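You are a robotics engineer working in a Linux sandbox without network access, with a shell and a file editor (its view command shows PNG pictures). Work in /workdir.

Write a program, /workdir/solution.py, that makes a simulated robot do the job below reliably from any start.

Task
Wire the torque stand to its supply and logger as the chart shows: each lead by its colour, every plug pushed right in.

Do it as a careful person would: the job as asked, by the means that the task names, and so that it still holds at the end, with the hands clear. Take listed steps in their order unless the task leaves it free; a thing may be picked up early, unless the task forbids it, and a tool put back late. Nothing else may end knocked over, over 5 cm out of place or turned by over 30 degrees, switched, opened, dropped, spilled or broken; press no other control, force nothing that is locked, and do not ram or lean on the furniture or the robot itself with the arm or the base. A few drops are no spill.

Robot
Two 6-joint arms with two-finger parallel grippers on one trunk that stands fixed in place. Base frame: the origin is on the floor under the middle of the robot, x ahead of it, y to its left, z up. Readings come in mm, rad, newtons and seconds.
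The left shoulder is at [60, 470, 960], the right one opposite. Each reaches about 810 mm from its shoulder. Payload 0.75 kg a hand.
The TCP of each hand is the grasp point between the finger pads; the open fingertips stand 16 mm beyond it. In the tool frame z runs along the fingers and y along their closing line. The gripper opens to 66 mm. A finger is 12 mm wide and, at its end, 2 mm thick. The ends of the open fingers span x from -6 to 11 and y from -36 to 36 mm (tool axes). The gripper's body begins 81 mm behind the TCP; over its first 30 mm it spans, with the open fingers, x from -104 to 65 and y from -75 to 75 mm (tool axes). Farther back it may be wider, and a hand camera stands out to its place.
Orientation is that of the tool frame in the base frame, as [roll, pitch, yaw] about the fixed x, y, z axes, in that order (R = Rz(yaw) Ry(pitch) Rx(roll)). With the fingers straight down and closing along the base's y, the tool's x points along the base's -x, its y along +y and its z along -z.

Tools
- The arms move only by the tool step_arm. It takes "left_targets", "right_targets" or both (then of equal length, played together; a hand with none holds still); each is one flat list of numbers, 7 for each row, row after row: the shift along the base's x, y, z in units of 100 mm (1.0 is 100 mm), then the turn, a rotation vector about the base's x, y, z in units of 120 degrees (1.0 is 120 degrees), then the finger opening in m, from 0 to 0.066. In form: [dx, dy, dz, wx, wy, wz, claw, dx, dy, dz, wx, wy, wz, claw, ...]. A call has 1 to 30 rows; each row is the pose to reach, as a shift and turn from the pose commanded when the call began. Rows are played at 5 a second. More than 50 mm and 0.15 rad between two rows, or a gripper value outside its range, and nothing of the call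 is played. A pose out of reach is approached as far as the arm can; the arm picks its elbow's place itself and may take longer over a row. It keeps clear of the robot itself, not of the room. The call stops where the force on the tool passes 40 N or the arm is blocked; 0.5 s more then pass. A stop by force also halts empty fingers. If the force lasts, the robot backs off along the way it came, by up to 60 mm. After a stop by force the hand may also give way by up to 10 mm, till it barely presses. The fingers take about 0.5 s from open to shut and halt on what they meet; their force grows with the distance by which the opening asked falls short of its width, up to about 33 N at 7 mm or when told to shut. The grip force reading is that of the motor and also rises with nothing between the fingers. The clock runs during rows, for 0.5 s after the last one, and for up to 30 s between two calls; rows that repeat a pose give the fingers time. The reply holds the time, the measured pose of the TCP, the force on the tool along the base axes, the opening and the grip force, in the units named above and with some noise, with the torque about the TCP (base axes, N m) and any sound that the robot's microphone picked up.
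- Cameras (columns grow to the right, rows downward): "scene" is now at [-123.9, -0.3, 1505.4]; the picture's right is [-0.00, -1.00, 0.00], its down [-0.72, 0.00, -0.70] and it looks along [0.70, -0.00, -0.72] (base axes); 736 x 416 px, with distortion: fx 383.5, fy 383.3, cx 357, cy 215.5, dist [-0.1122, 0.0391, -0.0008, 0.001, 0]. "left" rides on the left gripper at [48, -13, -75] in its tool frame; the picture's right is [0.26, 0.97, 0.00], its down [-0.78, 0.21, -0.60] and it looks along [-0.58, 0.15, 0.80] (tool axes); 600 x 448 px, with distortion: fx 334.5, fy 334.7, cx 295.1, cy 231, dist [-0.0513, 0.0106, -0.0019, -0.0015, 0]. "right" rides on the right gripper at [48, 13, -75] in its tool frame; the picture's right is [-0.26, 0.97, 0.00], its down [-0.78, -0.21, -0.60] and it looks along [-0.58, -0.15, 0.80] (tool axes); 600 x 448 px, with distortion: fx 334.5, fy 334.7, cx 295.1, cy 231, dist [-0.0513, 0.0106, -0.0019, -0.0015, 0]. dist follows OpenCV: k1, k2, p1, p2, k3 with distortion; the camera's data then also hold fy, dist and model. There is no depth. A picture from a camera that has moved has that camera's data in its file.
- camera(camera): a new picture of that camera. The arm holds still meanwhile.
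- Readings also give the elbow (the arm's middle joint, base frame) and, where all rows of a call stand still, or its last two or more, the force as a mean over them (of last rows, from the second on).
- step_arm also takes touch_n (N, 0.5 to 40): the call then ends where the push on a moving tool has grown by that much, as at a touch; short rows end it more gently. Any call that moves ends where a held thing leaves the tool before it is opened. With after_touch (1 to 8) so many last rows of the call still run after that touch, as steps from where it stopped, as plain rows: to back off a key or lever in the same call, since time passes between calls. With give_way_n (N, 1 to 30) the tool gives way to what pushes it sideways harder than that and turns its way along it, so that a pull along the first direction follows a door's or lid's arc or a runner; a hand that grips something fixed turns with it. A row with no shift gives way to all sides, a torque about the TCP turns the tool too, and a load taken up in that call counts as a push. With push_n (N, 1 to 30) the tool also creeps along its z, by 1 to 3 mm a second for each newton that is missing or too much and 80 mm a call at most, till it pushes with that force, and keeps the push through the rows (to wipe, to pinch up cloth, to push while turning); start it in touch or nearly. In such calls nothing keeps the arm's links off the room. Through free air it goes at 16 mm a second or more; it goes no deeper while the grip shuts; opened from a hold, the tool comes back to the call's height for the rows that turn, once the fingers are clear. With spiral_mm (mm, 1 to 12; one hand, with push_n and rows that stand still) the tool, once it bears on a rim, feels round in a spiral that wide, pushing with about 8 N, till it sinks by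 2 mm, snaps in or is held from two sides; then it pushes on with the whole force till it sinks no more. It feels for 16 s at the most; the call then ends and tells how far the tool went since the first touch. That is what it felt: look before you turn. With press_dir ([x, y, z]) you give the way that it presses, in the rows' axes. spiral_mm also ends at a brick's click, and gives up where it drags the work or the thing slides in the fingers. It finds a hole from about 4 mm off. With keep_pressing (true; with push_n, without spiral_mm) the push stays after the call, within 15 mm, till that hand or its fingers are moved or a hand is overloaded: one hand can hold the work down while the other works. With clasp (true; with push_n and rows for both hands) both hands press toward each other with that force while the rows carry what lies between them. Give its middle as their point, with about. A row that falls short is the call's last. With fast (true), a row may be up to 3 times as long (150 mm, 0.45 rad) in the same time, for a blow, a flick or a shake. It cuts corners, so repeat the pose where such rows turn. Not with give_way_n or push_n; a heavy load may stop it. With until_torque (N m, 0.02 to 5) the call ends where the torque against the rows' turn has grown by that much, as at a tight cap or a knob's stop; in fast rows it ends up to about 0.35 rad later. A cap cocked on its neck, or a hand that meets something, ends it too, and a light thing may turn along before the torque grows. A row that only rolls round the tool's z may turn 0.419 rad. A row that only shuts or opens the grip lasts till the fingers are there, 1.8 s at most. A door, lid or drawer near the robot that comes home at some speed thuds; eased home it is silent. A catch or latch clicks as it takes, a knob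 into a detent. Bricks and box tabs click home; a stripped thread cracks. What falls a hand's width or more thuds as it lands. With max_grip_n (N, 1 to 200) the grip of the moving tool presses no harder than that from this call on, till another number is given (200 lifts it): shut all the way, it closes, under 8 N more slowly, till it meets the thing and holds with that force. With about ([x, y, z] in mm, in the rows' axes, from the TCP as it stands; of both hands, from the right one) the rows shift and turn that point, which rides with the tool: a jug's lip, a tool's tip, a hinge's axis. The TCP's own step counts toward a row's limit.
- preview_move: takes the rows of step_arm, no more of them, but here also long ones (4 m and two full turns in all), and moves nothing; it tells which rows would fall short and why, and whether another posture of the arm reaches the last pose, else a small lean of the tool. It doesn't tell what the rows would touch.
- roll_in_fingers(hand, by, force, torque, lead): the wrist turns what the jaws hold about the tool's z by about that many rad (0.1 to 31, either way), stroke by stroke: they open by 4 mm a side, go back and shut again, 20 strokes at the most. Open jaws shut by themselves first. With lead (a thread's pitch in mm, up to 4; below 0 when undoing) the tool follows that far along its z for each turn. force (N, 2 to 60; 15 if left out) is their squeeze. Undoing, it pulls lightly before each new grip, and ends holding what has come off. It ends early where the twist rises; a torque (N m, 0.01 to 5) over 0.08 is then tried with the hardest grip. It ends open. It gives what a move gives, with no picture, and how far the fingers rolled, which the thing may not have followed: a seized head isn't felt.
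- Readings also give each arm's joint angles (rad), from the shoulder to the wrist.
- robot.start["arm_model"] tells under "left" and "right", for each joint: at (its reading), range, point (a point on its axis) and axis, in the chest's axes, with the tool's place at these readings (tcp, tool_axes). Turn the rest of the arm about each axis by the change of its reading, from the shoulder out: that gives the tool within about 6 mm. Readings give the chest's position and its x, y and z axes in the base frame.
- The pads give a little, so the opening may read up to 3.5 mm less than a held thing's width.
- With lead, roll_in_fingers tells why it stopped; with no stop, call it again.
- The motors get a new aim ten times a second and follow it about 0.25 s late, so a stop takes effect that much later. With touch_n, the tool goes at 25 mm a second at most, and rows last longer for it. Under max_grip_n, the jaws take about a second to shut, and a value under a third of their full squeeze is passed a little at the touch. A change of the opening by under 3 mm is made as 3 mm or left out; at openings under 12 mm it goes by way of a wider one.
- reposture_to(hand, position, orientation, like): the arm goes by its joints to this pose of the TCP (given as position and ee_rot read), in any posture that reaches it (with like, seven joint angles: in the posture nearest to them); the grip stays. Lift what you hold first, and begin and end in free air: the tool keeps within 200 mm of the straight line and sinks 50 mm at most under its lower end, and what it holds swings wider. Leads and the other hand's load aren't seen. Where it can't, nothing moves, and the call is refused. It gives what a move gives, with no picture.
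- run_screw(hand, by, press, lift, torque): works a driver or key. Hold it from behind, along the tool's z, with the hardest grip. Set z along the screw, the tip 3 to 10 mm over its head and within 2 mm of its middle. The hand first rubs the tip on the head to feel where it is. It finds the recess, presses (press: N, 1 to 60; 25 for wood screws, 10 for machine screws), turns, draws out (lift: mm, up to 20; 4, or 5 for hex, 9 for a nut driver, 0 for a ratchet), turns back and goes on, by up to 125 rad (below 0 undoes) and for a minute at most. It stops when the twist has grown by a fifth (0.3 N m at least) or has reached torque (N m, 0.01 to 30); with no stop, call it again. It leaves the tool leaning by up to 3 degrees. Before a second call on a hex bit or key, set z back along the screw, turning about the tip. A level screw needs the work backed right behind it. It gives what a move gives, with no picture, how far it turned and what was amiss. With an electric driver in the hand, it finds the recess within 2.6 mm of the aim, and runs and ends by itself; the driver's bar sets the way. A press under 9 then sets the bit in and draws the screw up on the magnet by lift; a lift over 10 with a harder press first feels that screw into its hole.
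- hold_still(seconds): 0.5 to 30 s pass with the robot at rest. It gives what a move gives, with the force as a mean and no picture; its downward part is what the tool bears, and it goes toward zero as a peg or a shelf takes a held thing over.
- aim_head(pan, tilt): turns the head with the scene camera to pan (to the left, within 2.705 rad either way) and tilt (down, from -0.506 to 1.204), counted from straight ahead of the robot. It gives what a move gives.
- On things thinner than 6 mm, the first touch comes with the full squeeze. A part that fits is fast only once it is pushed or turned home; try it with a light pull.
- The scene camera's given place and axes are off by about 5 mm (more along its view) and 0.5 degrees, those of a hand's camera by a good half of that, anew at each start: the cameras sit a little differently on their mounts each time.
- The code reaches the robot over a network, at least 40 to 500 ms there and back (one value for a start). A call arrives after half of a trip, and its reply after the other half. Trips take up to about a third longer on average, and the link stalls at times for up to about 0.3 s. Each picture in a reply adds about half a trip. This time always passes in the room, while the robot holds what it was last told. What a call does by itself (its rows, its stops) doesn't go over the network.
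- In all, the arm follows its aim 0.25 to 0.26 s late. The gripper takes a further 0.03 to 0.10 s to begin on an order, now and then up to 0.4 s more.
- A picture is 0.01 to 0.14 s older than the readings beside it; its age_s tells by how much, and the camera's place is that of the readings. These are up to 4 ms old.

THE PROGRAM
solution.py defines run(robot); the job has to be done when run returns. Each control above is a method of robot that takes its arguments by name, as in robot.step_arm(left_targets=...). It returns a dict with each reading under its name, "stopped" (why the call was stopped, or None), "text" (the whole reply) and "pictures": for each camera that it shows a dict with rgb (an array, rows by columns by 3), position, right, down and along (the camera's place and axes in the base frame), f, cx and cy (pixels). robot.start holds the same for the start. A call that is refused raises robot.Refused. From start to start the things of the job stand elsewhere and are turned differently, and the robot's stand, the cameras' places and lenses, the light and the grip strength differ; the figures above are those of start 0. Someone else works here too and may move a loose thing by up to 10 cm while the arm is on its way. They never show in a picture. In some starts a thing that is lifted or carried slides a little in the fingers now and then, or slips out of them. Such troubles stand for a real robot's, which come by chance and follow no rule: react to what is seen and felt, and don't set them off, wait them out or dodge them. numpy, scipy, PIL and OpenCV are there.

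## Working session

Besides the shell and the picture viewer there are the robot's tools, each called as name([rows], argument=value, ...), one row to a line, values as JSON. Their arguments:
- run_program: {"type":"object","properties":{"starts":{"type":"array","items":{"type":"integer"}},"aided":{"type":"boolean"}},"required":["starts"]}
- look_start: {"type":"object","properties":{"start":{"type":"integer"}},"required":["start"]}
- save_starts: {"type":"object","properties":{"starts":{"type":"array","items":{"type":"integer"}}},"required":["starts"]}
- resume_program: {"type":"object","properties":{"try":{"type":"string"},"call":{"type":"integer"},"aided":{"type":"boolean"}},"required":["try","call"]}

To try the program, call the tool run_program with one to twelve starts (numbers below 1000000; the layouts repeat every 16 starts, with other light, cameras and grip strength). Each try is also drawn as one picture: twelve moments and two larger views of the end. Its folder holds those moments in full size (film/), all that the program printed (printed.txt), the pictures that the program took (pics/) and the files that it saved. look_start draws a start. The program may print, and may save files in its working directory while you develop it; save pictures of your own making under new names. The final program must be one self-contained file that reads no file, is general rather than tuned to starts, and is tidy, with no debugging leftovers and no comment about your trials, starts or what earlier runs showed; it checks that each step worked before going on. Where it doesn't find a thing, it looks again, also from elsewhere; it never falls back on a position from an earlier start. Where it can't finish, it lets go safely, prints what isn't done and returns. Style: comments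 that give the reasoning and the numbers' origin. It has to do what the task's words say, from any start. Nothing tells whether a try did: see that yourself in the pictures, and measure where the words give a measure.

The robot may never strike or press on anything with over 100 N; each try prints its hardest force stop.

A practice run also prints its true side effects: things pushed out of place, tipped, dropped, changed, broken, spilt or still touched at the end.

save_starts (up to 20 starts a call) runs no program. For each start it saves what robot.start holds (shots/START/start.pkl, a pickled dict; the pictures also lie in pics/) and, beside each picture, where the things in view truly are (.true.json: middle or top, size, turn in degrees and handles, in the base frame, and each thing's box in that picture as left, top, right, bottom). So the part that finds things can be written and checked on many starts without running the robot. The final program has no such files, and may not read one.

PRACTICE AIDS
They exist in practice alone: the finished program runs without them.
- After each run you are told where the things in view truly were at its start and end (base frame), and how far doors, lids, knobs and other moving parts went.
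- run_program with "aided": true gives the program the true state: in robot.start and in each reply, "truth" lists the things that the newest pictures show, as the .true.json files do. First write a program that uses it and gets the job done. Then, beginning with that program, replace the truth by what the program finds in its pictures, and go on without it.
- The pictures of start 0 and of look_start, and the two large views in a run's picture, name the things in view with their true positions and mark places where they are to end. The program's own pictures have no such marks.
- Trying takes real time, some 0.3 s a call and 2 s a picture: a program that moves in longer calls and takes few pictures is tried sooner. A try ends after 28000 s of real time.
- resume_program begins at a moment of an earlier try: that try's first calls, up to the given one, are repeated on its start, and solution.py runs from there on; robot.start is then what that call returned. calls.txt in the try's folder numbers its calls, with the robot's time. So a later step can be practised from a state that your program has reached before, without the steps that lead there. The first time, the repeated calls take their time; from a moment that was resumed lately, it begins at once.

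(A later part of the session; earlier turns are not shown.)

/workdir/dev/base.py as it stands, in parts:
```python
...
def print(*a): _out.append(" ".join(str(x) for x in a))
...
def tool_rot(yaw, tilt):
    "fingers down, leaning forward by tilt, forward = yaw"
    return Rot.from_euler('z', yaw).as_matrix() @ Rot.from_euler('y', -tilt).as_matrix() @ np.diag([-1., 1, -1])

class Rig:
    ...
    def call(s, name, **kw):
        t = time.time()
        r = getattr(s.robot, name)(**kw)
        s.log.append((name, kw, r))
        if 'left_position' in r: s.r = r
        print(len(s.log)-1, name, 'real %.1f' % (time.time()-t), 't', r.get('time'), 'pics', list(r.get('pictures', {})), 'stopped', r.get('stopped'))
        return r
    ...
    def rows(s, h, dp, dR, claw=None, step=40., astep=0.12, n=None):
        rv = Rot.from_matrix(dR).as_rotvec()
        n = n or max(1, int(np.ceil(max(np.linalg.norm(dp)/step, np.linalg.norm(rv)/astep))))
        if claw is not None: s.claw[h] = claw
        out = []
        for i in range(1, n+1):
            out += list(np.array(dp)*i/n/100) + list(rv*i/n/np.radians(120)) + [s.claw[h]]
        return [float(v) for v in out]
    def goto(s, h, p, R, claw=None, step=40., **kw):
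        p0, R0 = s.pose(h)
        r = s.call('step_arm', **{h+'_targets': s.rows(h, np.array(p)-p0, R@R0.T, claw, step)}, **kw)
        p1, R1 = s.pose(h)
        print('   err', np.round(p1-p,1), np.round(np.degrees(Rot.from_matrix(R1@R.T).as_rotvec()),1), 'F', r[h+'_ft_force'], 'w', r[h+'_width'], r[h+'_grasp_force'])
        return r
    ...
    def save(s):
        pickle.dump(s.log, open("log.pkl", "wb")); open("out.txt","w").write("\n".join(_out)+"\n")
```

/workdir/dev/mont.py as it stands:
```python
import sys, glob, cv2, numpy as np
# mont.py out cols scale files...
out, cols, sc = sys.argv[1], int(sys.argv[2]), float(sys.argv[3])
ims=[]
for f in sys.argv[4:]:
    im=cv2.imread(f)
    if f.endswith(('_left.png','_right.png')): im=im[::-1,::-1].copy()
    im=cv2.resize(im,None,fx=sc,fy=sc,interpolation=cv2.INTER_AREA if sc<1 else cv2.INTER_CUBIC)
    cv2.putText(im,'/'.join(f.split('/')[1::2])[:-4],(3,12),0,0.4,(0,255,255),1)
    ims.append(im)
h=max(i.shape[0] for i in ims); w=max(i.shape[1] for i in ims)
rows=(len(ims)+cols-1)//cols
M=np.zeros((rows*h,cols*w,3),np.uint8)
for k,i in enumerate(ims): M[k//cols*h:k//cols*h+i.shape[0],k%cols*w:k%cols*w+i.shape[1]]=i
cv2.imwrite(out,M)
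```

View /workdir/tmp/a.png

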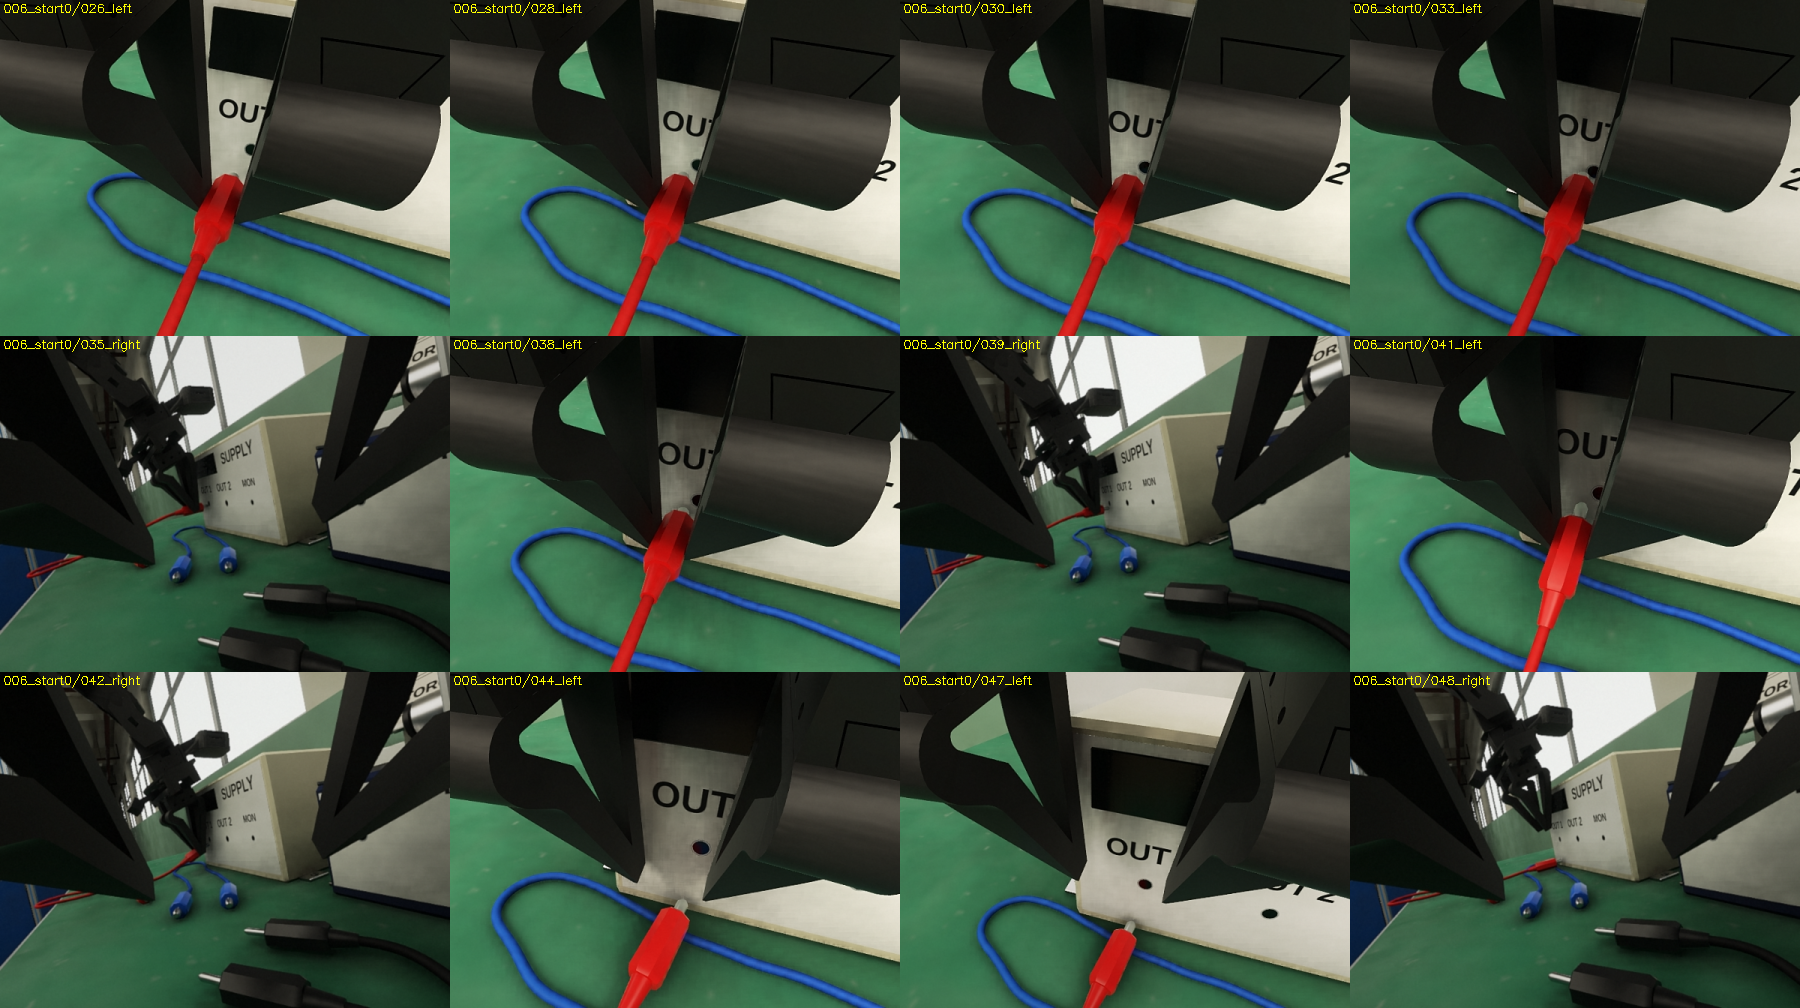

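```bash
cd /workdir; cat > dev/kin.py <<'EOF'
import numpy as np
from scipy.spatial.transform import Rotation as Rot
J6 = [0,1,3,4,5,6]
class Kin:
    def __init__(s, start, h):
        m = start['arm_model'][h]
        o = np.array(start['chest position'], float)
        s.at = np.array(m['at'])[J6]; s.pt = np.array(m['point'])[J6] + o
        a = np.array(m['axis'])[J6]; s.ax = a/np.linalg.norm(a,axis=1,keepdims=True)
        s.lim = np.array(m['range'])[J6]
        s.tcp = np.array(m['tcp']) + o
        U,_,V = np.linalg.svd(np.array(m['tool_axes']).T); s.R0 = U@V
    def fk(s, q, jac=False):
        R = np.eye(3); t = np.zeros(3); A=[]; P=[]
        Rs = Rot.from_rotvec(s.ax*(q-s.at)[:,None]).as_matrix()
        for i in range(6):
            A.append(R@s.ax[i]); P.append(R@s.pt[i]+t)
            t = R@(s.pt[i]-Rs[i]@s.pt[i])+t; R = R@Rs[i]
        p = R@s.tcp+t; Rt = R@s.R0
        if not jac: return p, Rt
        A=np.array(A); P=np.array(P)
        return p, Rt, np.vstack([np.cross(A,p-P).T, A.T])
    def ik(s, p, R, q):
        q = np.array(q,float)
        for _ in range(50):
            p1,R1,J = s.fk(q,True)
            e = np.r_[p-p1, Rot.from_matrix(R@R1.T).as_rotvec()*200]
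            if np.linalg.norm(e)<1e-3: break
            J=J.copy(); J[3:]*=200
            dq = np.linalg.solve(J.T@J+1e-2*np.eye(6), J.T@e)
            q += dq*min(1,0.3/np.abs(dq).max())
        return q
EOF
cat > dev/t2.py <<'EOF'
import pickle, sys; sys.path.insert(0,'dev')
from kin import *
np.set_printoptions(precision=2,suppress=True,linewidth=200)
L=pickle.load(open('runs/003_start0/log.pkl','rb'))
st=L[0][2]
h='right'
k=Kin(st,h)
p=np.array(st[h+'_position']); R=Rot.from_euler('xyz',st[h+'_ee_rot']).as_matrix()
for n,kw,r in L[1:]:
    if n!='step_arm' or h+'_targets' not in kw: continue
    row=np.array(kw[h+'_targets'][-7:]); p=p+row[:3]*100; R=Rot.from_rotvec(row[3:6]*np.radians(120)).as_matrix()@R
    q=np.array(r[h+'_joint angles'])[J6]
    p1,R1,J=k.fk(q,True); Rm=Rot.from_euler('xyz',r[h+'_ee_rot']).as_matrix()
    qm=k.ik(np.array(r[h+'_position']),Rm,q)
    qc=k.ik(p,R,q)
    J[:3]/=1000
    tau=-J.T@np.r_[r[h+'_ft_force'],r[h+'_ft_torque']]
    print(p1-r[h+'_position'], 'q',q*1000, 'e',(qc-q)*1000, 'tau',tau)
EOF
python3 dev/t2.py
```

```text
[ 0.03 -0.23  0.35] q [ 187. -360. 1960.   12. 1553.  187.] e [ 17.62 -15.31  23.72  -9.9  -19.45  16.87] tau [ 0.01 -0.16  1.34 -0.01  0.79 -0.01]
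[-0.22  0.17 -0.07] q [ 799.  518. 1855. -770.  529. 1424.] e [ 13.69  36.29 -50.2    4.81  25.11   2.72] tau [ 0.28 -0.13 -1.27 -0.17 -0.7  -0.02]
[-0.22 -0.1   0.05] q [ 801.  525. 1843. -777.  529. 1426.] e [  8.25  32.47 -44.52  15.71  25.7   -6.74] tau [-0.1  -0.12 -1.45 -0.22 -0.59  0.  ]
[-0.    0.17  0.47] q [ 801.  531. 1834. -773.  529. 1421.] e [  4.83  29.67 -41.88  15.64  26.32  -9.21] tau [ 0.17  0.27 -1.16 -0.09 -0.58  0.04]
[-0.47 -0.62 -0.68] q [ 798.  534. 1831. -768.  529. 1414.] e [  4.42  29.9  -45.29  14.59  26.98  -9.67] tau [-0.26 -0.09 -1.31 -0.2  -0.47  0.02]
[-0.44 -0.34 -0.12] q [ 796.  538. 1826. -766.  529. 1408.] e [  3.05  29.14 -46.73  16.57  27.67 -11.15] tau [ 0.16  0.37 -0.84 -0.08 -0.49  0.02]
[-0.01  0.2   0.16] q [ 796.  539. 1824. -766.  529. 1408.] e [  6.42  24.9  -38.29  12.59  26.98  -3.67] tau [ 0.29 -0.06 -0.8  -0.03 -0.36  0.04]
[-0.06  0.1   0.13] q [ 796.  539. 1824. -766.  531. 1410.] e [  9.83  21.67 -31.88   8.64  24.32   1.79] tau [ 0.26  0.14 -0.29  0.01 -0.16  0.02]
[ 0.32 -0.36 -0.08] q [ 799.  539. 1824. -768.  531. 1419.] e [ 10.25  18.47 -25.52   6.71  23.7    0.26] tau [ 0.12  0.   -0.13 -0.02 -0.   -0.01]
[-0.62 -0.22 -0.37] q [ 805.  539. 1827. -771.  531. 1426.] e [  7.69  15.29 -22.2    5.81  23.11   0.72] tau [-0.31  0.04  0.35 -0.05  0.33 -0.03]
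[ 0.   -0.55 -0.41] q [ 808.  539. 1827. -771.  534. 1428.] e [  7.96  18.65 -28.88   9.13  24.1   -2.47] tau [ 0.5   0.7   0.19  0.08 -0.11 -0.03]
[-0.19 -0.42 -0.26] q [ 813.  539. 1827. -771.  538. 1428.] e [  6.2   22.03 -35.59  12.43  24.1   -3.66] tau [ 0.94 -0.75 -1.58 -0.04 -0.71  0.06]
[ 0.1  -0.1  -0.23] q [ 815.  539. 1820. -766.  543. 1428.] e [  7.41  25.43 -35.35  10.71  23.11  -4.86] tau [ 0.7  -0.01 -1.57 -0.12 -0.81  0.03]
[-0.57 -0.42 -0.39] q [ 819.  541. 1817. -764.  545. 1428.] e [  6.61  26.86 -39.15  11.97  25.13  -6.07] tau [ 1.02  0.22 -1.29  0.02 -0.82  0.05]
[-0.39 -0.45  0.01] q [ 819.  541. 1817. -766.  545. 1428.] e [  3.41  23.43 -32.35  10.71  21.11  -4.86] tau [-0.19 -0.1  -0.62 -0.16 -0.26 -0.02]
[-0.34 -0.64 -0.15] q [ 819.  541. 1819. -768.  545. 1428.] e [  0.2   20.03 -27.59   9.43  17.1   -3.66] tau [-0.49  1.02  1.43  0.13  0.46 -0.03]
[-0.1  -0.37  0.04] q [ 817.  541. 1826. -773.  539. 1433.] e [ -1.04  16.65 -27.88  11.13  19.1   -7.47] tau [-0.23  0.91  1.12  0.11  0.28 -0.05]
[-0.35 -0.24  0.04] q [ 813.  541. 1833. -777.  536. 1433.] e [ -0.31  13.29 -28.2   11.81  18.11  -6.28] tau [-0.59  0.67  1.16  0.07  0.43 -0.02]
[-0.18  0.08 -0.06] q [ 812.  541. 1834. -778.  534. 1435.] e [  0.7    8.66 -29.46  18.25  23.65 -14.68] tau [-0.53 -0.02  1.03  0.15  0.54  0.06]
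[-0.23 -0.21  0.22] q [ 812.  541. 1834. -770.  536. 1426.] e [  0.7    4.05 -29.77  15.64  25.22 -12.04] tau [-0.8   0.07  1.09  0.12  0.78  0.07]
[-0.22 -0.11  0.24] q [ 812.  541. 1834. -763.  539. 1419.] e [  0.7   -0.53 -30.12  13.97  25.82 -11.35] tau [-0.27 -0.13  0.55  0.08  0.43  0.04]
[-0.26 -0.12  0.1 ] q [ 812.  541. 1834. -757.  543. 1412.] e [  0.7   -5.09 -30.51  13.26  25.46 -10.61] tau [-0.18 -0.81  0.33  0.01  0.5  -0.  ]
[-0.26 -0.02  0.1 ] q [ 812.  541. 1834. -757.  543. 1412.] e [  0.7   -0.53 -30.12   7.97  21.82  -4.35] tau [-0.48 -0.52  0.51 -0.04  0.54 -0.02]
[-0.12 -0.1   0.19] q [ 812.  541. 1834. -763.  543. 1417.] e [  0.7    4.05 -29.77   8.64  18.22  -3.04] tau [ 0.19  0.21  0.8   0.08  0.24 -0.07]
[-0.01  0.15 -0.04] q [ 812.  541. 1834. -766.  541. 1422.] e [  0.7    8.66 -29.46   6.25  16.65  -1.68] tau [0.13 0.41 0.67 0.16 0.08 0.01]
[-0.   -0.   -0.12] q [ 812.  541. 1834. -770.  539. 1426.] e [  0.69  13.29 -29.2    4.81  15.11   0.72] tau [ 0.05  0.18  0.2   0.03 -0.05 -0.01]
```

```bash
cd /workdir; cat > dev/e5.py <<'EOF'
def run(robot):
    g = Rig(robot)
    rng = np.random.default_rng(0)
    try:
        K = {h: Kin(robot.start, h) for h in ('left','right')}
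        for h, p in (('left', [420, 300, 830]), ('right', [420, -200, 830])):
            R = tool_rot(0, 0.7)
            g.goto(h, p, R)
            g.call('reposture_to', hand=h, position=p, orientation=list(Rot.from_matrix(R).as_euler('xyz')))
        cmd = {h: (np.array(p,float), tool_rot(0, 0.7)) for h, p in (('left', [420, 300, 830]), ('right', [420, -200, 830]))}
        q0 = {h: K[h].ik(*cmd[h], np.array(g.r[h+'_joint angles'])[J6]) for h in K}
        def to(dq):
            kw = {}
            for h in K:
                p, R = K[h].fk(q0[h]+dq)
                row = g.rows(h, p-cmd[h][0], R@cmd[h][1].T)
                kw[h+'_targets'] = row; cmd[h] = (p, R)
            n = max(len(v) for v in kw.values())//7 + 2
            for k in kw: kw[k] = kw[k] + kw[k][-7:]*(n-len(kw[k])//7)
            r = g.call('step_arm', **kw); r['qc'] = {h: q0[h]+dq for h in K}
        tri = np.r_[np.arange(0,6), np.arange(6,-6,-1), np.arange(-6,1)]/6.
        for a in tri:
            to(a*np.array([0.02,0.02,0.02,0.06,0.04,0.06]))
            g.call('camera', camera='left'); g.call('camera', camera='right')
        for j in range(6):
            for a in (1,-1,0):
                dq = np.zeros(6); dq[j] = a*[0.04,0.04,0.04,0.12,0.08,0.12][j]
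                to(dq); g.call('camera', camera='left'); g.call('camera', camera='right')
    finally:
        g.save()
EOF
cat dev/base.py dev/kin.py dev/e5.py > solution.py
```

```text
(no output)
```

run_program(starts=[0,16])

```text
start 0: the program ran to its end; ended at 76 s after 133 calls; force stops 0; side effects: none; picture: runs/007_start0/film.png
truly, at the start (base frame, mm): red lead middle [357.0, 430.0, 743.0]; red plug middle [374.0, 298.0, 746.0], turned 16.0 degrees; red plug middle [411.0, 309.0, 746.0], turned 16.0 degrees; blue lead middle [491.0, 354.0, 743.0]; blue plug middle [439.0, 232.0, 746.0], turned -26.0 degrees; blue plug middle [473.0, 216.0, 746.0], turned -26.0 degrees; black lead middle [395.0, -9.0, 742.0]; black plug middle [432.0, 109.0, 746.0], turned 32.0 degrees; black plug middle [465.0, 128.0, 746.0], turned 32.0 degrees; yellow lead middle [447.0, -124.0, 743.0]; yellow plug middle [421.0, 3.0, 746.0], turned 3.0 degrees; yellow plug middle [459.0, 5.0, 746.0], turned 3.0 degrees; white lead middle [416.0, -304.0, 743.0]; white plug middle [365.0, -180.0, 746.0], turned 14.0 degrees; white plug middle [402.0, -171.0, 746.0], turned 14.0 degrees
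truly, at the end (base frame, mm): red lead middle [357.0, 430.0, 743.0]; red plug middle [374.0, 298.0, 746.0], turned 16.0 degrees; red plug middle [411.0, 309.0, 746.0], turned 16.0 degrees; blue lead middle [491.0, 354.0, 743.0]; blue plug middle [439.0, 232.0, 746.0], turned -26.0 degrees; blue plug middle [473.0, 216.0, 746.0], turned -26.0 degrees; black lead middle [395.0, -9.0, 742.0]; black plug middle [432.0, 109.0, 746.0], turned 32.0 degrees; black plug middle [465.0, 128.0, 746.0], turned 32.0 degrees; yellow lead middle [447.0, -124.0, 743.0]; yellow plug middle [421.0, 3.0, 746.0], turned 3.0 degrees; yellow plug middle [459.0, 5.0, 746.0], turned 3.0 degrees; white lead middle [416.0, -304.0, 743.0]; white plug middle [365.0, -180.0, 746.0], turned 14.0 degrees; white plug middle [402.0, -171.0, 746.0], turned 14.0 degrees

start 16: the program ran to its end; ended at 70 s after 133 calls; force stops 0; side effects: none; picture: runs/007_start16/film.png
truly, at the start (base frame, mm): red lead middle [357.0, 430.0, 743.0]; red plug middle [374.0, 298.0, 746.0], turned 16.0 degrees; red plug middle [411.0, 309.0, 746.0], turned 16.0 degrees; blue lead middle [491.0, 354.0, 743.0]; blue plug middle [439.0, 232.0, 746.0], turned -26.0 degrees; blue plug middle [473.0, 216.0, 746.0], turned -26.0 degrees; black lead middle [395.0, -9.0, 742.0]; black plug middle [432.0, 109.0, 746.0], turned 32.0 degrees; black plug middle [465.0, 128.0, 746.0], turned 32.0 degrees; yellow lead middle [447.0, -124.0, 743.0]; yellow plug middle [421.0, 3.0, 746.0], turned 3.0 degrees; yellow plug middle [459.0, 5.0, 746.0], turned 3.0 degrees; white lead middle [416.0, -304.0, 743.0]; white plug middle [365.0, -180.0, 746.0], turned 14.0 degrees; white plug middle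 [402.0, -171.0, 746.0], turned 14.0 degrees
truly, at the end (base frame, mm): red lead middle [357.0, 430.0, 743.0]; red plug middle [374.0, 298.0, 746.0], turned 16.0 degrees; red plug middle [411.0, 309.0, 746.0], turned 16.0 degrees; blue lead middle [491.0, 354.0, 743.0]; blue plug middle [439.0, 232.0, 746.0], turned -26.0 degrees; blue plug middle [473.0, 216.0, 746.0], turned -26.0 degrees; black lead middle [395.0, -9.0, 742.0]; black plug middle [432.0, 109.0, 746.0], turned 32.0 degrees; black plug middle [465.0, 128.0, 746.0], turned 32.0 degrees; yellow lead middle [447.0, -124.0, 743.0]; yellow plug middle [421.0, 3.0, 746.0], turned 3.0 degrees; yellow plug middle [459.0, 5.0, 746.0], turned 3.0 degrees; white lead middle [416.0, -304.0, 743.0]; white plug middle [365.0, -180.0, 746.0], turned 14.0 degrees; white plug middle [402.0, -171.0, 746.0], turned 14.0 degrees
```

```bash
cd /workdir; cat > dev/t3.py <<'EOF'
import pickle, sys; sys.path.insert(0,'dev')
from kin import *
np.set_printoptions(precision=1,suppress=True,linewidth=200)
for run,h in (('007_start0','left'),('007_start16','right')):
  L=pickle.load(open(f'runs/{run}/log.pkl','rb'))
  k=Kin(L[0][2],h); print(run,h); E=[];T=[]
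  for n,kw,r in L[1:]:
    if 'qc' not in r: continue
    q=np.array(r[h+'_joint angles'])[J6]
    p1,R1,J=k.fk(q,True); J[:3]/=1000
    tau=-J.T@np.r_[r.get(h+'_mean force',r[h+'_ft_force']),r[h+'_ft_torque']]
    E.append((r['qc'][h]-q)); T.append(tau)
    if len(E)<26: print('q',q*1000, 'e',(r['qc'][h]-q)*1000, 'tau*10',tau*10)
  E=np.array(E);T=np.array(T)
  for j in range(6): print(j,np.round(np.polyfit(E[:,j],T[:,j],1),2).tolist(), 'range',E[:,j].min()*1000,E[:,j].max()*1000)
EOF
python3 dev/t3.py
```

```text
007_start0 left
q [  634.   237.  2358. -1665.   386.  2189.] e [ -0.4   1.1 -10.6  -1.    6.6  -3.8] tau*10 [  3.1   1.  -10.7  -1.6  -1.5   0.1]
q [  639.   241.  2358. -1641.   400.  2183.] e [ -2.1   0.4  -7.2 -15.   -0.7  12.2] tau*10 [  3.4   2.2 -10.   -1.2  -2.    0.4]
q [  641.   244.  2358. -1639.   405.  2199.] e [-0.7  0.7 -3.9 -7.   0.9  6.2] tau*10 [ 2.7  3.8 -4.1 -0.7 -1.4  0. ]
q [  644.   250.  2358. -1613.   412.  2197.] e [ -0.4  -1.9  -0.6 -23.    0.6  18.2] tau*10 [ 3.3  4.3 -3.4 -0.6 -1.5  0. ]
q [  648.   253.  2358. -1607.   419.  2211.] e [ -1.1  -1.6   2.8 -19.    0.3  14.2] tau*10 [ 1.8  5.1  3.   1.  -1.9  0.5]
q [  648.   258.  2360. -1607.   421.  2225.] e [ 2.3 -3.3  4.1 -9.   4.9 10.2] tau*10 [ 0.2  6.8  6.2  1.4 -0.1  0.3]
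q [  649.   260.  2367. -1611.   428.  2250.] e [ 4.6 -1.9  0.4  5.   4.6 -4.8] tau*10 [ 0.7  8.2  7.8  1.4 -1.   0.1]
q [  651.   260.  2367. -1613.   429.  2238.] e [-0.7 -5.3 -2.9 -3.  -3.1 -2.8] tau*10 [ 0.2  5.1 -0.3 -0.3 -1.2 -0.2]
q [  648.   260.  2367. -1621.   421.  2225.] e [-1.1 -8.6 -6.2 -5.  -1.7  0.2] tau*10 [ 1.3  0.3 -8.9 -2.  -2.1 -0.5]
q [  648.   260.  2367. -1639.   415.  2227.] e [ -4.4 -11.9  -9.6   3.   -2.4 -11.8] tau*10 [ 0.4 -2.7 -7.4 -1.3 -1.   0. ]
q [  644.   260.  2361. -1644.   407.  2210.] e [ -3.7 -15.3  -6.9  -2.   -1.1  -4.8] tau*10 [  0.6  -3.  -10.2  -2.   -0.9  -0.3]
q [  641.   260.  2361. -1663.   405.  2208.] e [ -4.1 -18.6 -10.2   7.   -5.7 -12.8] tau*10 [-0.1 -4.3 -8.2 -1.3 -0.2  0.1]
q [  637.   260.  2360. -1672.   394.  2197.] e [ -3.4 -21.9 -12.6   6.   -1.4 -11.8] tau*10 [-0.4 -5.5 -6.5 -1.2  0.5 -0.2]
q [  630.   260.  2354. -1670.   382.  2171.] e [  0.3 -25.3  -9.9  -6.    3.9   4.2] tau*10 [-1.8 -9.9 -8.1 -1.   1.6  0.2]
q [  627.   260.  2349. -1681.   377.  2164.] e [ -0.1 -28.6  -8.2  -5.    2.3   1.2] tau*10 [-1.4 -9.1 -7.  -1.5  1.8 -0.5]
q [  623.   260.  2342. -1682.   370.  2143.] e [  0.6 -31.9  -4.6 -14.    2.6  12.2] tau*10 [-2.6 -9.3 -7.5 -1.4  2.9 -0.3]
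q [  620.   260.  2342. -1693.   365.  2136.] e [  0.3 -35.3  -7.9 -13.    0.9   9.2] tau*10 [ -2.8 -11.3  -7.5  -0.9   2.3   0.1]
q [  616.   255.  2339. -1710.   360.  2129.] e [  0.9 -33.6  -8.2  -6.   -0.7   6.2] tau*10 [ -2.7 -11.2  -6.5  -0.9   3.1  -0. ]
q [  614.   255.  2334. -1723.   356.  2124.] e [ -0.4 -36.9  -6.6  -3.   -3.4   1.2] tau*10 [ -2.8 -11.2  -7.8  -0.9   2.7   0.1]
q [  614.   255.  2334. -1731.   358.  2150.] e [  2.9 -33.6  -3.2  15.    1.3 -14.8] tau*10 [-2.2 -7.7  5.8  1.2  2.1  0.3]
q [  618.   255.  2334. -1696.   361.  2138.] e [  2.3 -30.3   0.1 -10.    4.9   7.2] tau*10 [-1.5 -5.8  6.7  1.3  2.9  0.3]
q [  618.   255.  2335. -1712.   363.  2164.] e [  5.6 -26.9   2.4  16.    9.6  -8.8] tau*10 [-0.6 -2.2  8.2  0.9  2.1 -0.3]
q [  627.   255.  2339. -1688.   377.  2169.] e [ -0.1 -23.6   1.8   2.    2.3  -3.8] tau*10 [ 0.5 -1.3  7.2  0.8  1.2 -0.3]
q [  630.   255.  2342. -1674.   387.  2176.] e [  0.3 -20.3   2.1  -2.   -1.1  -0.8] tau*10 [-0.6  0.7  6.1  1.4 -0.7  0.4]
q [  630.   255.  2346. -1674.   387.  2185.] e [  3.6 -16.9   1.4   8.    5.6   0.2] tau*10 [0.1 2.3 7.  1.4 0.1 0.2]
0 [-22.16, 0.02] range -4.407556767077825 5.592443232922184
1 [37.75, 0.46] range -40.93135166897066 1.0686483310293482
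2 [119.32, 0.37] range -15.560552654284798 4.106114012381923
3 [2.83, -0.01] range -34.026865418101735 24.973134581898428
4 [10.41, -0.01] range -5.735056302504704 9.598277030828662
5 [0.53, 0.0] range -22.789129830996124 28.210870169004032
007_start16 right
q [  866.   384.  2091. -1267.   536.  1955.] e [ -4.   -2.1 -10.9   3.8   2.3 -10.7] tau*10 [  4.5   2.7 -10.2  -1.8  -4.2   0. ]
q [  866.   389.  2089. -1243.   546.  1946.] e [ -0.6  -3.8  -5.6 -10.2  -1.1   8.3] tau*10 [  4.7   0.2 -11.3  -1.8  -4.    0.2]
q [  866.   389.  2089. -1243.   546.  1960.] e [ 2.7 -0.5 -2.3 -0.2  5.6  4.3] tau*10 [ 1.6  7.6  3.2  0.9 -1.6  0. ]
q [  869.   394.  2089. -1236.   555.  1974.] e [ 3.  -2.1  1.1  2.8  3.3  0.3] tau*10 [ 1.7  6.   3.6  1.3 -0.4  0.4]
q [  874.   398.  2093. -1234.   564.  1995.] e [  1.4  -2.8   0.4  10.8   0.9 -10.7] tau*10 [ 1.5  7.7  6.4  1.9 -0.   0.4]
q [  876.   401.  2093. -1210.   569.  1988.] e [ 2.7 -2.5  3.7 -3.2  2.6  6.3] tau*10 [0.9 7.4 5.2 1.6 0.3 0.2]
q [  880.   405.  2100. -1211.   576.  2014.] e [ 2.  -3.1  0.1  7.8  2.3 -9.7] tau*10 [0.7 7.1 5.4 1.8 0.2 0.3]
q [  880.   405.  2100. -1213.   569.  1997.] e [-1.3 -6.5 -3.3 -0.2  2.6 -2.7] tau*10 [-0.8  6.2  1.5  0.2 -0.9 -0.2]
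q [  878.   405.  2100. -1223.   565.  1988.] e [-2.6 -9.8 -6.6 -0.2 -0.1 -3.7] tau*10 [-0.1  2.  -3.8 -0.5 -2.7  0.3]
q [  874.   405.  2100. -1225.   559.  1976.] e [ -2.  -13.1  -9.9  -8.2  -0.7  -1.7] tau*10 [ 0.3 -1.8 -9.5 -2.3 -3.2 -0.3]
q [  871.   405.  2098. -1239.   552.  1967.] e [ -2.3 -16.5 -11.3  -4.2  -0.4  -2.7] tau*10 [-0.3 -2.4 -7.3 -2.1 -2.  -0.2]
q [  867.   405.  2091. -1243.   548.  1950.] e [ -1.6 -19.8  -7.6 -10.2  -3.1   4.3] tau*10 [  0.2  -4.1 -10.   -2.   -2.7   0.1]
q [  867.   405.  2089. -1260.   546.  1948.] e [ -5.  -23.1  -8.9  -3.2  -7.7  -3.7] tau*10 [ 0.9 -5.  -8.3 -1.9 -1.6 -0.2]
q [  862.   405.  2087. -1272.   536.  1944.] e [ -3.3 -26.5 -10.3  -1.2  -4.4  -9.7] tau*10 [-0.5 -7.5 -7.9 -2.5 -0.6 -0.6]
q [  857.   405.  2086. -1278.   525.  1930.] e [ -1.6 -29.8 -12.6  -5.2  -0.1  -5.7] tau*10 [ 0.4 -8.9 -8.5 -2.4 -0.8 -0.5]
q [  855.   405.  2079. -1300.   518.  1923.] e [ -3.  -33.1  -8.9   6.8   0.3  -8.7] tau*10 [-0.7 -7.5 -3.6 -1.   0.3 -0.1]
q [  853.   405.  2072. -1286.   518.  1897.] e [ -4.3 -36.5  -5.3 -17.2  -6.4   7.3] tau*10 [ -2.  -11.7  -8.3  -1.6   0.8   0.3]
q [  850.   405.  2072. -1309.   506.  1897.] e [ -4.6 -39.8  -8.6  -4.2  -1.1  -2.7] tau*10 [ -2.9 -12.2  -4.6  -1.4   2.3  -0.3]
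q [  845.   403.  2068. -1309.   501.  1876.] e [ -3.  -41.1  -7.9 -14.2  -2.7   8.3] tau*10 [ -1.7 -14.   -8.   -1.8   1.3  -0.1]
q [  845.   401.  2068. -1321.   501.  1901.] e [  0.4 -35.8  -4.6   7.8   3.9  -6.7] tau*10 [-2.2 -6.   3.4  0.2  3.6 -0.4]
q [  848.   401.  2068. -1300.   511.  1897.] e [  0.7 -32.5  -1.3  -3.2   0.6   7.3] tau*10 [ 0.9 -7.1  0.6  0.5  2.7  0.2]
q [  848.   401.  2070. -1293.   511.  1915.] e [  4.  -29.1   0.1  -0.2   7.3  -0.7] tau*10 [-1.2 -4.1  8.4  1.1  4.6 -0.4]
q [  853.   401.  2070. -1271.   525.  1913.] e [  2.4 -25.8   3.4 -12.2  -0.1  11.3] tau*10 [ 0.2 -4.1  3.6  1.1  3.2  0.3]
q [  855.   401.  2077. -1269.   525.  1929.] e [  3.7 -22.5  -0.3  -4.2   6.6   5.3] tau*10 [-0.8 -4.2  3.8  0.3  3.4 -0.3]
q [  860.   401.  2077. -1265.   536.  1943.] e [  2.  -19.1   3.1   1.8   2.3   1.3] tau*10 [-1.5 -1.1  5.9  1.6  3.3  0.3]
0 [10.95, 0.03] range -4.955023929575919 4.044976070424089
1 [46.33, 0.72] range -41.1352446564362 -0.13524465643616201
2 [113.25, 0.43] range -12.943564934484453 3.7231017321821547
3 [11.57, 0.03] range -17.22853699422755 10.771463005772475
4 [22.94, -0.02] range -7.717570387304806 7.282429612695207
5 [0.93, -0.0] range -10.664441220328724 11.335558779671295
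```

```bash
cd /workdir; python3 dev/mont.py tmp/a.png 2 1 $(ls runs/007_start0/pics/*.png | sed -n 4,5p) $(ls runs/007_start16/pics/*.png | sed -n 4,5p); python3 -c "
from PIL import ImageFont, features
print(features.check('freetype2'), ImageFont.load_default(20).getname())"; fc-list 2>/dev/null | head; find / -name '*.ttf' 2>/dev/null | head
```

```text
True ('Aileron', 'Regular')
```

View /workdir/tmp/a.png

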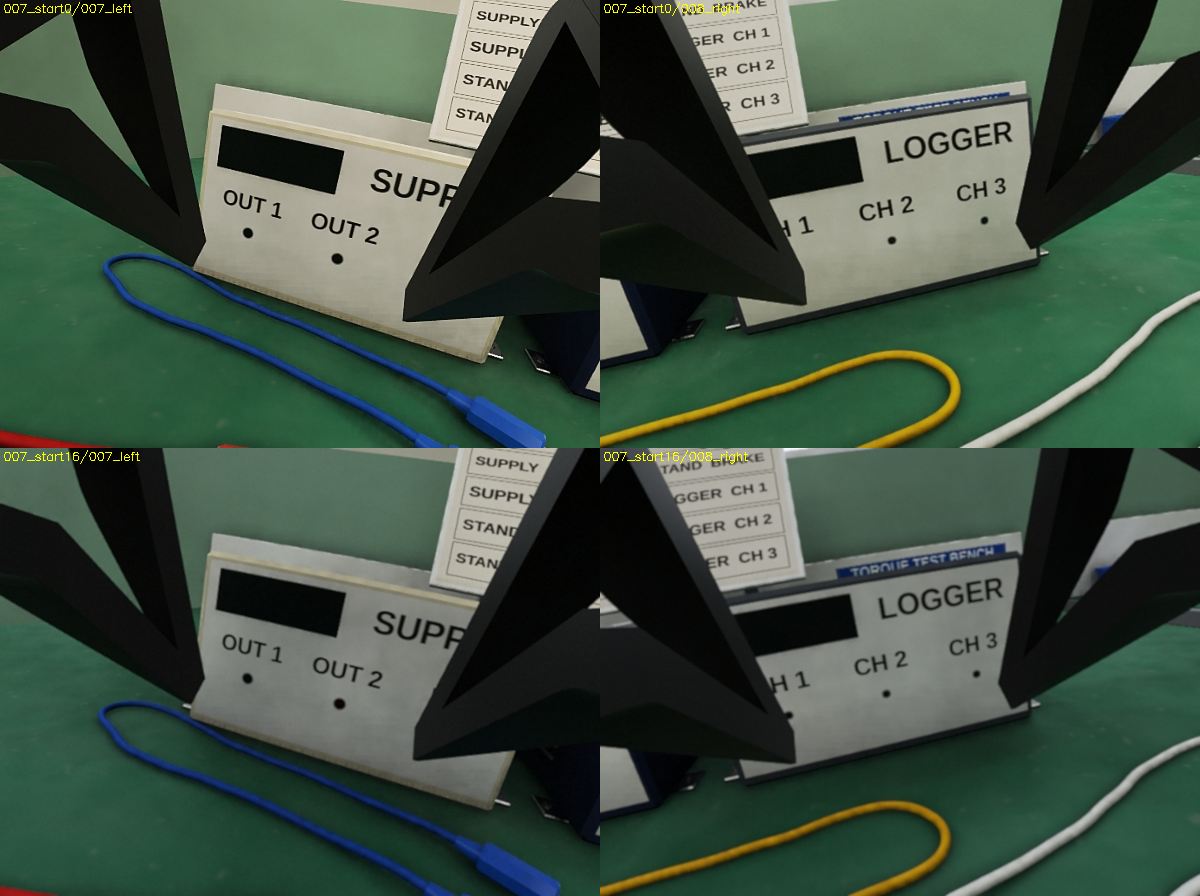

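```bash
cd /workdir; cat > dev/e6.py <<'EOF'
def run(robot):
    g = Rig(robot)
    try:
        h = 'left'; K = Kin(robot.start, h)
        p = [480, 300, 810]; R = tool_rot(0, 0.4)
        g.goto(h, p, R)
        g.call('reposture_to', hand=h, position=p, orientation=list(Rot.from_matrix(R).as_euler('xyz')))
        cmd = [np.array(p,float), R]
        q0 = K.ik(*cmd, np.array(g.r[h+'_joint angles'])[J6])
        def to(dq):
            p, R = K.fk(q0+dq)
            row = g.rows(h, p-cmd[0], R@cmd[1].T); cmd[:] = p, R
            r = g.call('step_arm', left_targets=row+row[-7:]*3); r['qc'] = {h: q0+dq}
        for i in range(4): to(np.zeros(6))
        tri = np.r_[np.arange(1,6), np.arange(6,-6,-1), np.arange(-6,1)]/6.
        for j in range(6):
            for a in tri:
                dq = np.zeros(6); dq[j] = a*[0.015,0.036,0.02,0.036,0.02,0.036][j]
                to(dq)
    finally:
        g.save()
EOF
cat dev/base.py dev/kin.py dev/e6.py > solution.py
```

```text
(no output)
```

run_program(starts=[0], aided=true)

```text
start 0: the program ran to its end; ended at 215 s after 150 calls; force stops 0; side effects: none; picture: runs/008_start0/film.png
truly, at the start (base frame, mm): red lead middle [357.0, 430.0, 743.0]; red plug middle [374.0, 298.0, 746.0], turned 16.0 degrees; red plug middle [411.0, 309.0, 746.0], turned 16.0 degrees; blue lead middle [491.0, 354.0, 743.0]; blue plug middle [439.0, 232.0, 746.0], turned -26.0 degrees; blue plug middle [473.0, 216.0, 746.0], turned -26.0 degrees; black lead middle [395.0, -9.0, 742.0]; black plug middle [432.0, 109.0, 746.0], turned 32.0 degrees; black plug middle [465.0, 128.0, 746.0], turned 32.0 degrees; yellow lead middle [447.0, -124.0, 743.0]; yellow plug middle [421.0, 3.0, 746.0], turned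 3.0 degrees; yellow plug middle [459.0, 5.0, 746.0], turned 3.0 degrees; white lead middle [416.0, -304.0, 743.0]; white plug middle [365.0, -180.0, 746.0], turned 14.0 degrees; white plug middle [402.0, -171.0, 746.0], turned 14.0 degrees
truly, at the end (base frame, mm): red lead middle [357.0, 430.0, 743.0]; red plug middle [374.0, 298.0, 746.0], turned 16.0 degrees; red plug middle [411.0, 309.0, 746.0], turned 16.0 degrees; blue lead middle [491.0, 354.0, 743.0]; blue plug middle [439.0, 232.0, 746.0], turned -26.0 degrees; blue plug middle [473.0, 216.0, 746.0], turned -26.0 degrees; black lead middle [395.0, -9.0, 742.0]; black plug middle [432.0, 109.0, 746.0], turned 32.0 degrees; black plug middle [465.0, 128.0, 746.0], turned 32.0 degrees; yellow lead middle [447.0, -124.0, 743.0]; yellow plug middle [421.0, 3.0, 746.0], turned 3.0 degrees; yellow plug middle [459.0, 5.0, 746.0], turned 3.0 degrees; white lead middle [416.0, -304.0, 743.0]; white plug middle [365.0, -180.0, 746.0], turned 14.0 degrees; white plug middle [402.0, -171.0, 746.0], turned 14.0 degrees
```

```bash
cd /workdir; cat > dev/t3.py <<'EOF'
import pickle, sys, glob; sys.path.insert(0,'dev')
from kin import *
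np.set_printoptions(precision=0,suppress=True,linewidth=250)
h='left'
L=pickle.load(open(sorted(glob.glob('runs/*'))[-1]+'/log.pkl','rb'))
k=Kin(L[0][2],h); Q=[];C=[];T=[]
for n,kw,r in L[1:]:
    if 'qc' not in r: continue
    q=np.array(r[h+'_joint angles'])[J6]
    p1,R1,J=k.fk(q,True); J[:3]/=1000
    T.append(-J.T@np.r_[r.get(h+'_mean force',r[h+'_ft_force']),r[h+'_ft_torque']]); Q.append(q); C.append(r['qc'][h])
Q=np.array(Q);C=np.array(C);T=np.array(T); q0=C[0]
print(q0*1000); print((Q[:4]-q0)*1000)
f=lambda v:' '.join('%4.0f'%x for x in v)
for j in range(6):
    s=slice(4+24*j,28+24*j); print('joint',j)
    print(' c',f((C[s,j]-q0[j])*1000)); print(' q',f((Q[s,j]-q0[j])*1000)); print(' t',f(T[s,j]*100)); print('  others ptp',np.ptp(Q[s],axis=0)*1000)
EOF
python3 dev/t3.py
```

```text
[ 461.  413. 1967. -422.  435.  815.]
[[-4.  2. 14.  5. -6. -3.]
 [-4.  2. 14.  5. -6. -3.]
 [-4.  2. 14.  5. -6. -3.]
 [-4.  2. 14.  5. -6. -3.]]
joint 0
 c    3    5    8   10   13   15   13   10    8    5    3    0   -3   -5   -8  -10  -13  -15  -13  -10   -8   -5   -3    0
 q    0    2    5   10   12   12   12   12    5    5    5    2   -2   -4   -9   -9   -9  -11  -11  -11  -11   -9   -5   -2
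 t   23   21   25   33   20   15   -1  -15   -6  -12  -17   -6  -21  -12  -14   15   -8   -7    1   19    2   -4   -2   27
  others ptp [23.  4.  9. 15. 13. 20.]
joint 1
 c    6   12   18   24   30   36   30   24   18   12    6    0   -6  -12  -18  -24  -30  -36  -30  -24  -18  -12   -6    0
 q    8   16   18   30   32   39   39   39   39   39   39   39   34   29   25   18   13    4    4    4    4    4    4    4
 t   46   -4   53   -3   76   74   30   -1  -17  -40  -71  -62  -62 -106 -121 -116 -130  -58  -33  -38  -21   22   32   80
  others ptp [ 4. 35.  3. 21. 12. 15.]
joint 2
 c    3    7   10   13   17   20   17   13   10    7    3    0   -3   -7  -10  -13  -17  -20  -17  -13  -10   -7   -3    0
 q   10   10   12   16   17   19   19   19   14   14   14   12    9    3    3    0   -9   -9   -9   -9   -9   -9   -7   -4
 t   77  -58   88   98   33   81    8  -67 -151  -60 -130  -46 -142 -140  -72 -128 -130 -110 -110  -37   48   90   32   73
  others ptp [ 5.  4. 28. 26.  9. 30.]
joint 3
 c    6   12   18   24   30   36   30   24   18   12    6    0   -6  -12  -18  -24  -30  -36  -30  -24  -18  -12   -6    0
 q   10   12   24   24   22   24   28   28   28    7    5    5    5    5  -11  -14  -25  -37  -39  -42  -39  -14  -13  -13
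 t    9    8    4    5    3    9    9   -4    3    4    2   -1   -0   -2    4    4    6    2    2    4    8   -4    0   -2
  others ptp [ 4.  0. 11. 70.  7. 30.]
joint 4
 c    3    7   10   13   17   20   17   13   10    7    3    0   -3   -7  -10  -13  -17  -20  -17  -13  -10   -7   -3    0
 q    1    1    8    8   12   12   12   12   12   12   12   10    0    0   -6   -6   -9   -9   -9   -9  -11   -7   -7    0
 t  -36    6  -18  -10  -22   10    9  -27  -41  -37  -50  -64   -7  -19  -36  -32  -13  -46  -30  -18    1    9   16    7
  others ptp [ 4.  0.  5. 20. 23. 21.]
joint 5
 c    6   12   18   24   30   36   30   24   18   12    6    0   -6  -12  -18  -24  -30  -36  -30  -24  -18  -12   -6    0
 q  -10  -10   25   23   16   21   19   26   26   14   14   -7   -7   -7  -12  -30  -23  -23  -23  -24  -21  -19  -16  -14
 t    1    3    1    3    3    3   -5   -1   -4    3   -1   -2   -2   -1   -4   -2    1   -2   -1   -1    2    3    3    3
  others ptp [ 4.  0.  0. 23.  5. 56.]
```

```bash
cd /workdir; cat > dev/t4.py <<'EOF'
import pickle, sys, glob; sys.path.insert(0,'dev')
from kin import *
np.set_printoptions(precision=1,suppress=True,linewidth=250)
h='left'
L=pickle.load(open('runs/008_start0/log.pkl','rb'))
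k=Kin(L[0][2],h); D=[]
for n,kw,r in L[1:]:
    if 'qc' not in r: continue
    p,R=k.fk(r['qc'][h]); Rm=Rot.from_euler('xyz',r[h+'_ee_rot']).as_matrix()
    q=np.array(r[h+'_joint angles'])[J6]
    D.append(np.r_[r[h+'_position']-p, Rot.from_matrix(Rm@R.T).as_rotvec()*1000, (q-r['qc'][h])*1000, r[h+'_mean force']])
D=np.array(D)
for j in (5,):
    for d in D[4+24*j:28+24*j]: print(d[:3],d[3:6].round(),d[6:12].round(),d[12:])
EOF
python3 dev/t4.py
```

```text
[-2.6  1.1 -4.5] [ 4. 12. -7.] [ -2.   8.   2.  10.   0. -16.] [-1.1  0.4  1.2]
[-2.8  1.  -4.6] [  4.  13. -10.] [ -2.   8.   2.  14.   0. -22.] [-1.6  0.8  1.2]
[-1.3  2.  -4.2] [5. 7. 3.] [-2.  8.  2. -6.  0.  7.] [-0.5  0.3  1.2]
[-1.5  1.7 -4.3] [4. 9. 0.] [-2.  8.  2.  0.  0. -1.] [-0.5  0.2  1.1]
[-2.2  1.4 -4.4] [ 3. 13. -5.] [ -2.   8.   2.   8.   0. -14.] [-1.6  0.2  1. ]
[-2.4  1.3 -4.4] [ 2. 13. -4.] [ -2.   8.   2.  12.   0. -15.] [-2.1  1.4  1.1]
[-3.2  2.  -5. ] [ 5. 16.  3.] [ -2.   8.   2.  12.   5. -11.] [-2.4  1.5  0.6]
[-2.7  1.9 -4.7] [ 9. 12.  3.] [ 0.  8.  2. -4.  5.  2.] [-0.7  0.7  1.2]
[-2.7  1.9 -4.7] [ 7. 12.  8.] [ 0.  8.  2. -4.  5.  8.] [-0.9  0.4  1.1]
[-2.8  1.5 -4.6] [10. 13. -0.] [ 2.  8.  2. -4.  5.  2.] [-1.2  1.   1.3]
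[-2.8  1.5 -4.6] [ 7. 13.  5.] [ 2.  8.  2. -4.  5.  8.] [-1.   0.7  1.3]
[-3.7  0.4 -5.1] [ 3. 16.  3.] [ 2.  8.  2. 12.  5. -7.] [-1.3  0.   1. ]
[-2.8  1.1 -4.4] [ 8. 12. -3.] [ 2.  8.  2.  0.  5. -1.] [ 0.8 -0.4  1.3]
[-2.8  1.1 -4.4] [ 5. 12.  3.] [2. 8. 2. 0. 5. 5.] [ 0.6 -0.5  1.6]
[-2.3  1.9 -4.5] [ 8. 11.  2.] [ 0.  8.  2. -6.  5.  6.] [0.2 0.1 1.2]
[-3.   1.2 -4.7] [ 4. 15.  1.] [ 0.  8.  2.  8.  5. -6.] [ 0.1 -0.7  0.8]
[-1.7  1.7 -4. ] [8. 7. 1.] [ 0.  8.  2. -9.  0.  7.] [ 0.8 -0.5  1.7]
[-1.7  1.7 -4. ] [5. 7. 7.] [ 0.  8.  2. -9.  0. 13.] [ 1.1 -0.6  1.7]
[-1.7  1.7 -4. ] [8. 7. 1.] [ 0.  8.  2. -9.  0.  7.] [ 1.  -0.5  1.2]
[-2.   1.4 -4.2] [ 7.  9. -5.] [ 0.  8.  2. -4.  0.  0.] [ 0.5 -0.8  1.3]
[-2.   1.4 -4.2] [ 8.  9. -4.] [ 0.  8.  2. -4.  0. -3.] [-0.1 -0.1  1.1]
[-2.2  1.2 -4.2] [ 7.  9. -7.] [ 0.  8.  2.  0.  0. -7.] [0.2 0.1 0.3]
[-2.2  0.9 -4.4] [ 8. 11. -8.] [  0.   8.   2.   1.   0. -10.] [-0.2  0.3  0.5]
[-2.4  0.7 -4.5] [ 6. 11. -9.] [  0.   8.   2.   5.   0. -14.] [-0.2  0.3  0.7]
```

```bash
cd /workdir; cat > dev/e7.py <<'EOF'
def run(robot):
    g = Rig(robot)
    rng = np.random.default_rng(1)
    try:
        g.goto('left', [300, 420, 1000], tool_rot(0, 0.4)); g.goto('right', [300, -420, 1000], tool_rot(0, 0.4))
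        for h, ys in (('left', np.linspace(380, 20, 30)), ('right', np.linspace(-280, 20, 30))):
            K = Kin(robot.start, h); sg = 1 if h=='left' else -1
            for i, y in enumerate(ys):
                while True:
                    tilt = rng.uniform(0.2, 1.2); yaw = rng.uniform(-0.6, 0.6) * (i%3==0); d = rng.uniform(50, 140)
                    R = tool_rot(yaw, tilt); p = np.array([525-d, y - d*np.tan(yaw), 790 + (1.3-tilt)*rng.uniform(0,50)])
                    q = K.ik(p, R, np.array(g.r[h+'_joint angles'])[J6])
                    if np.linalg.norm(K.fk(q)[0]-p) < 1 and np.all(q>K.lim[:,0]+.1) and np.all(q<K.lim[:,1]-.1) and q[4] > 0.25 and abs(q[3])<1.9: break
                g.goto(h, p, R); g.call('camera', camera=h)
            g.goto(h, [380, sg*200, 900], tool_rot(0, 0.4))
            g.goto(h, [300, sg*420, 1000], tool_rot(0, 0.4))
    finally:
        g.save()
EOF
cat dev/base.py dev/kin.py dev/e7.py > solution.py
```

```text
(no output)
```

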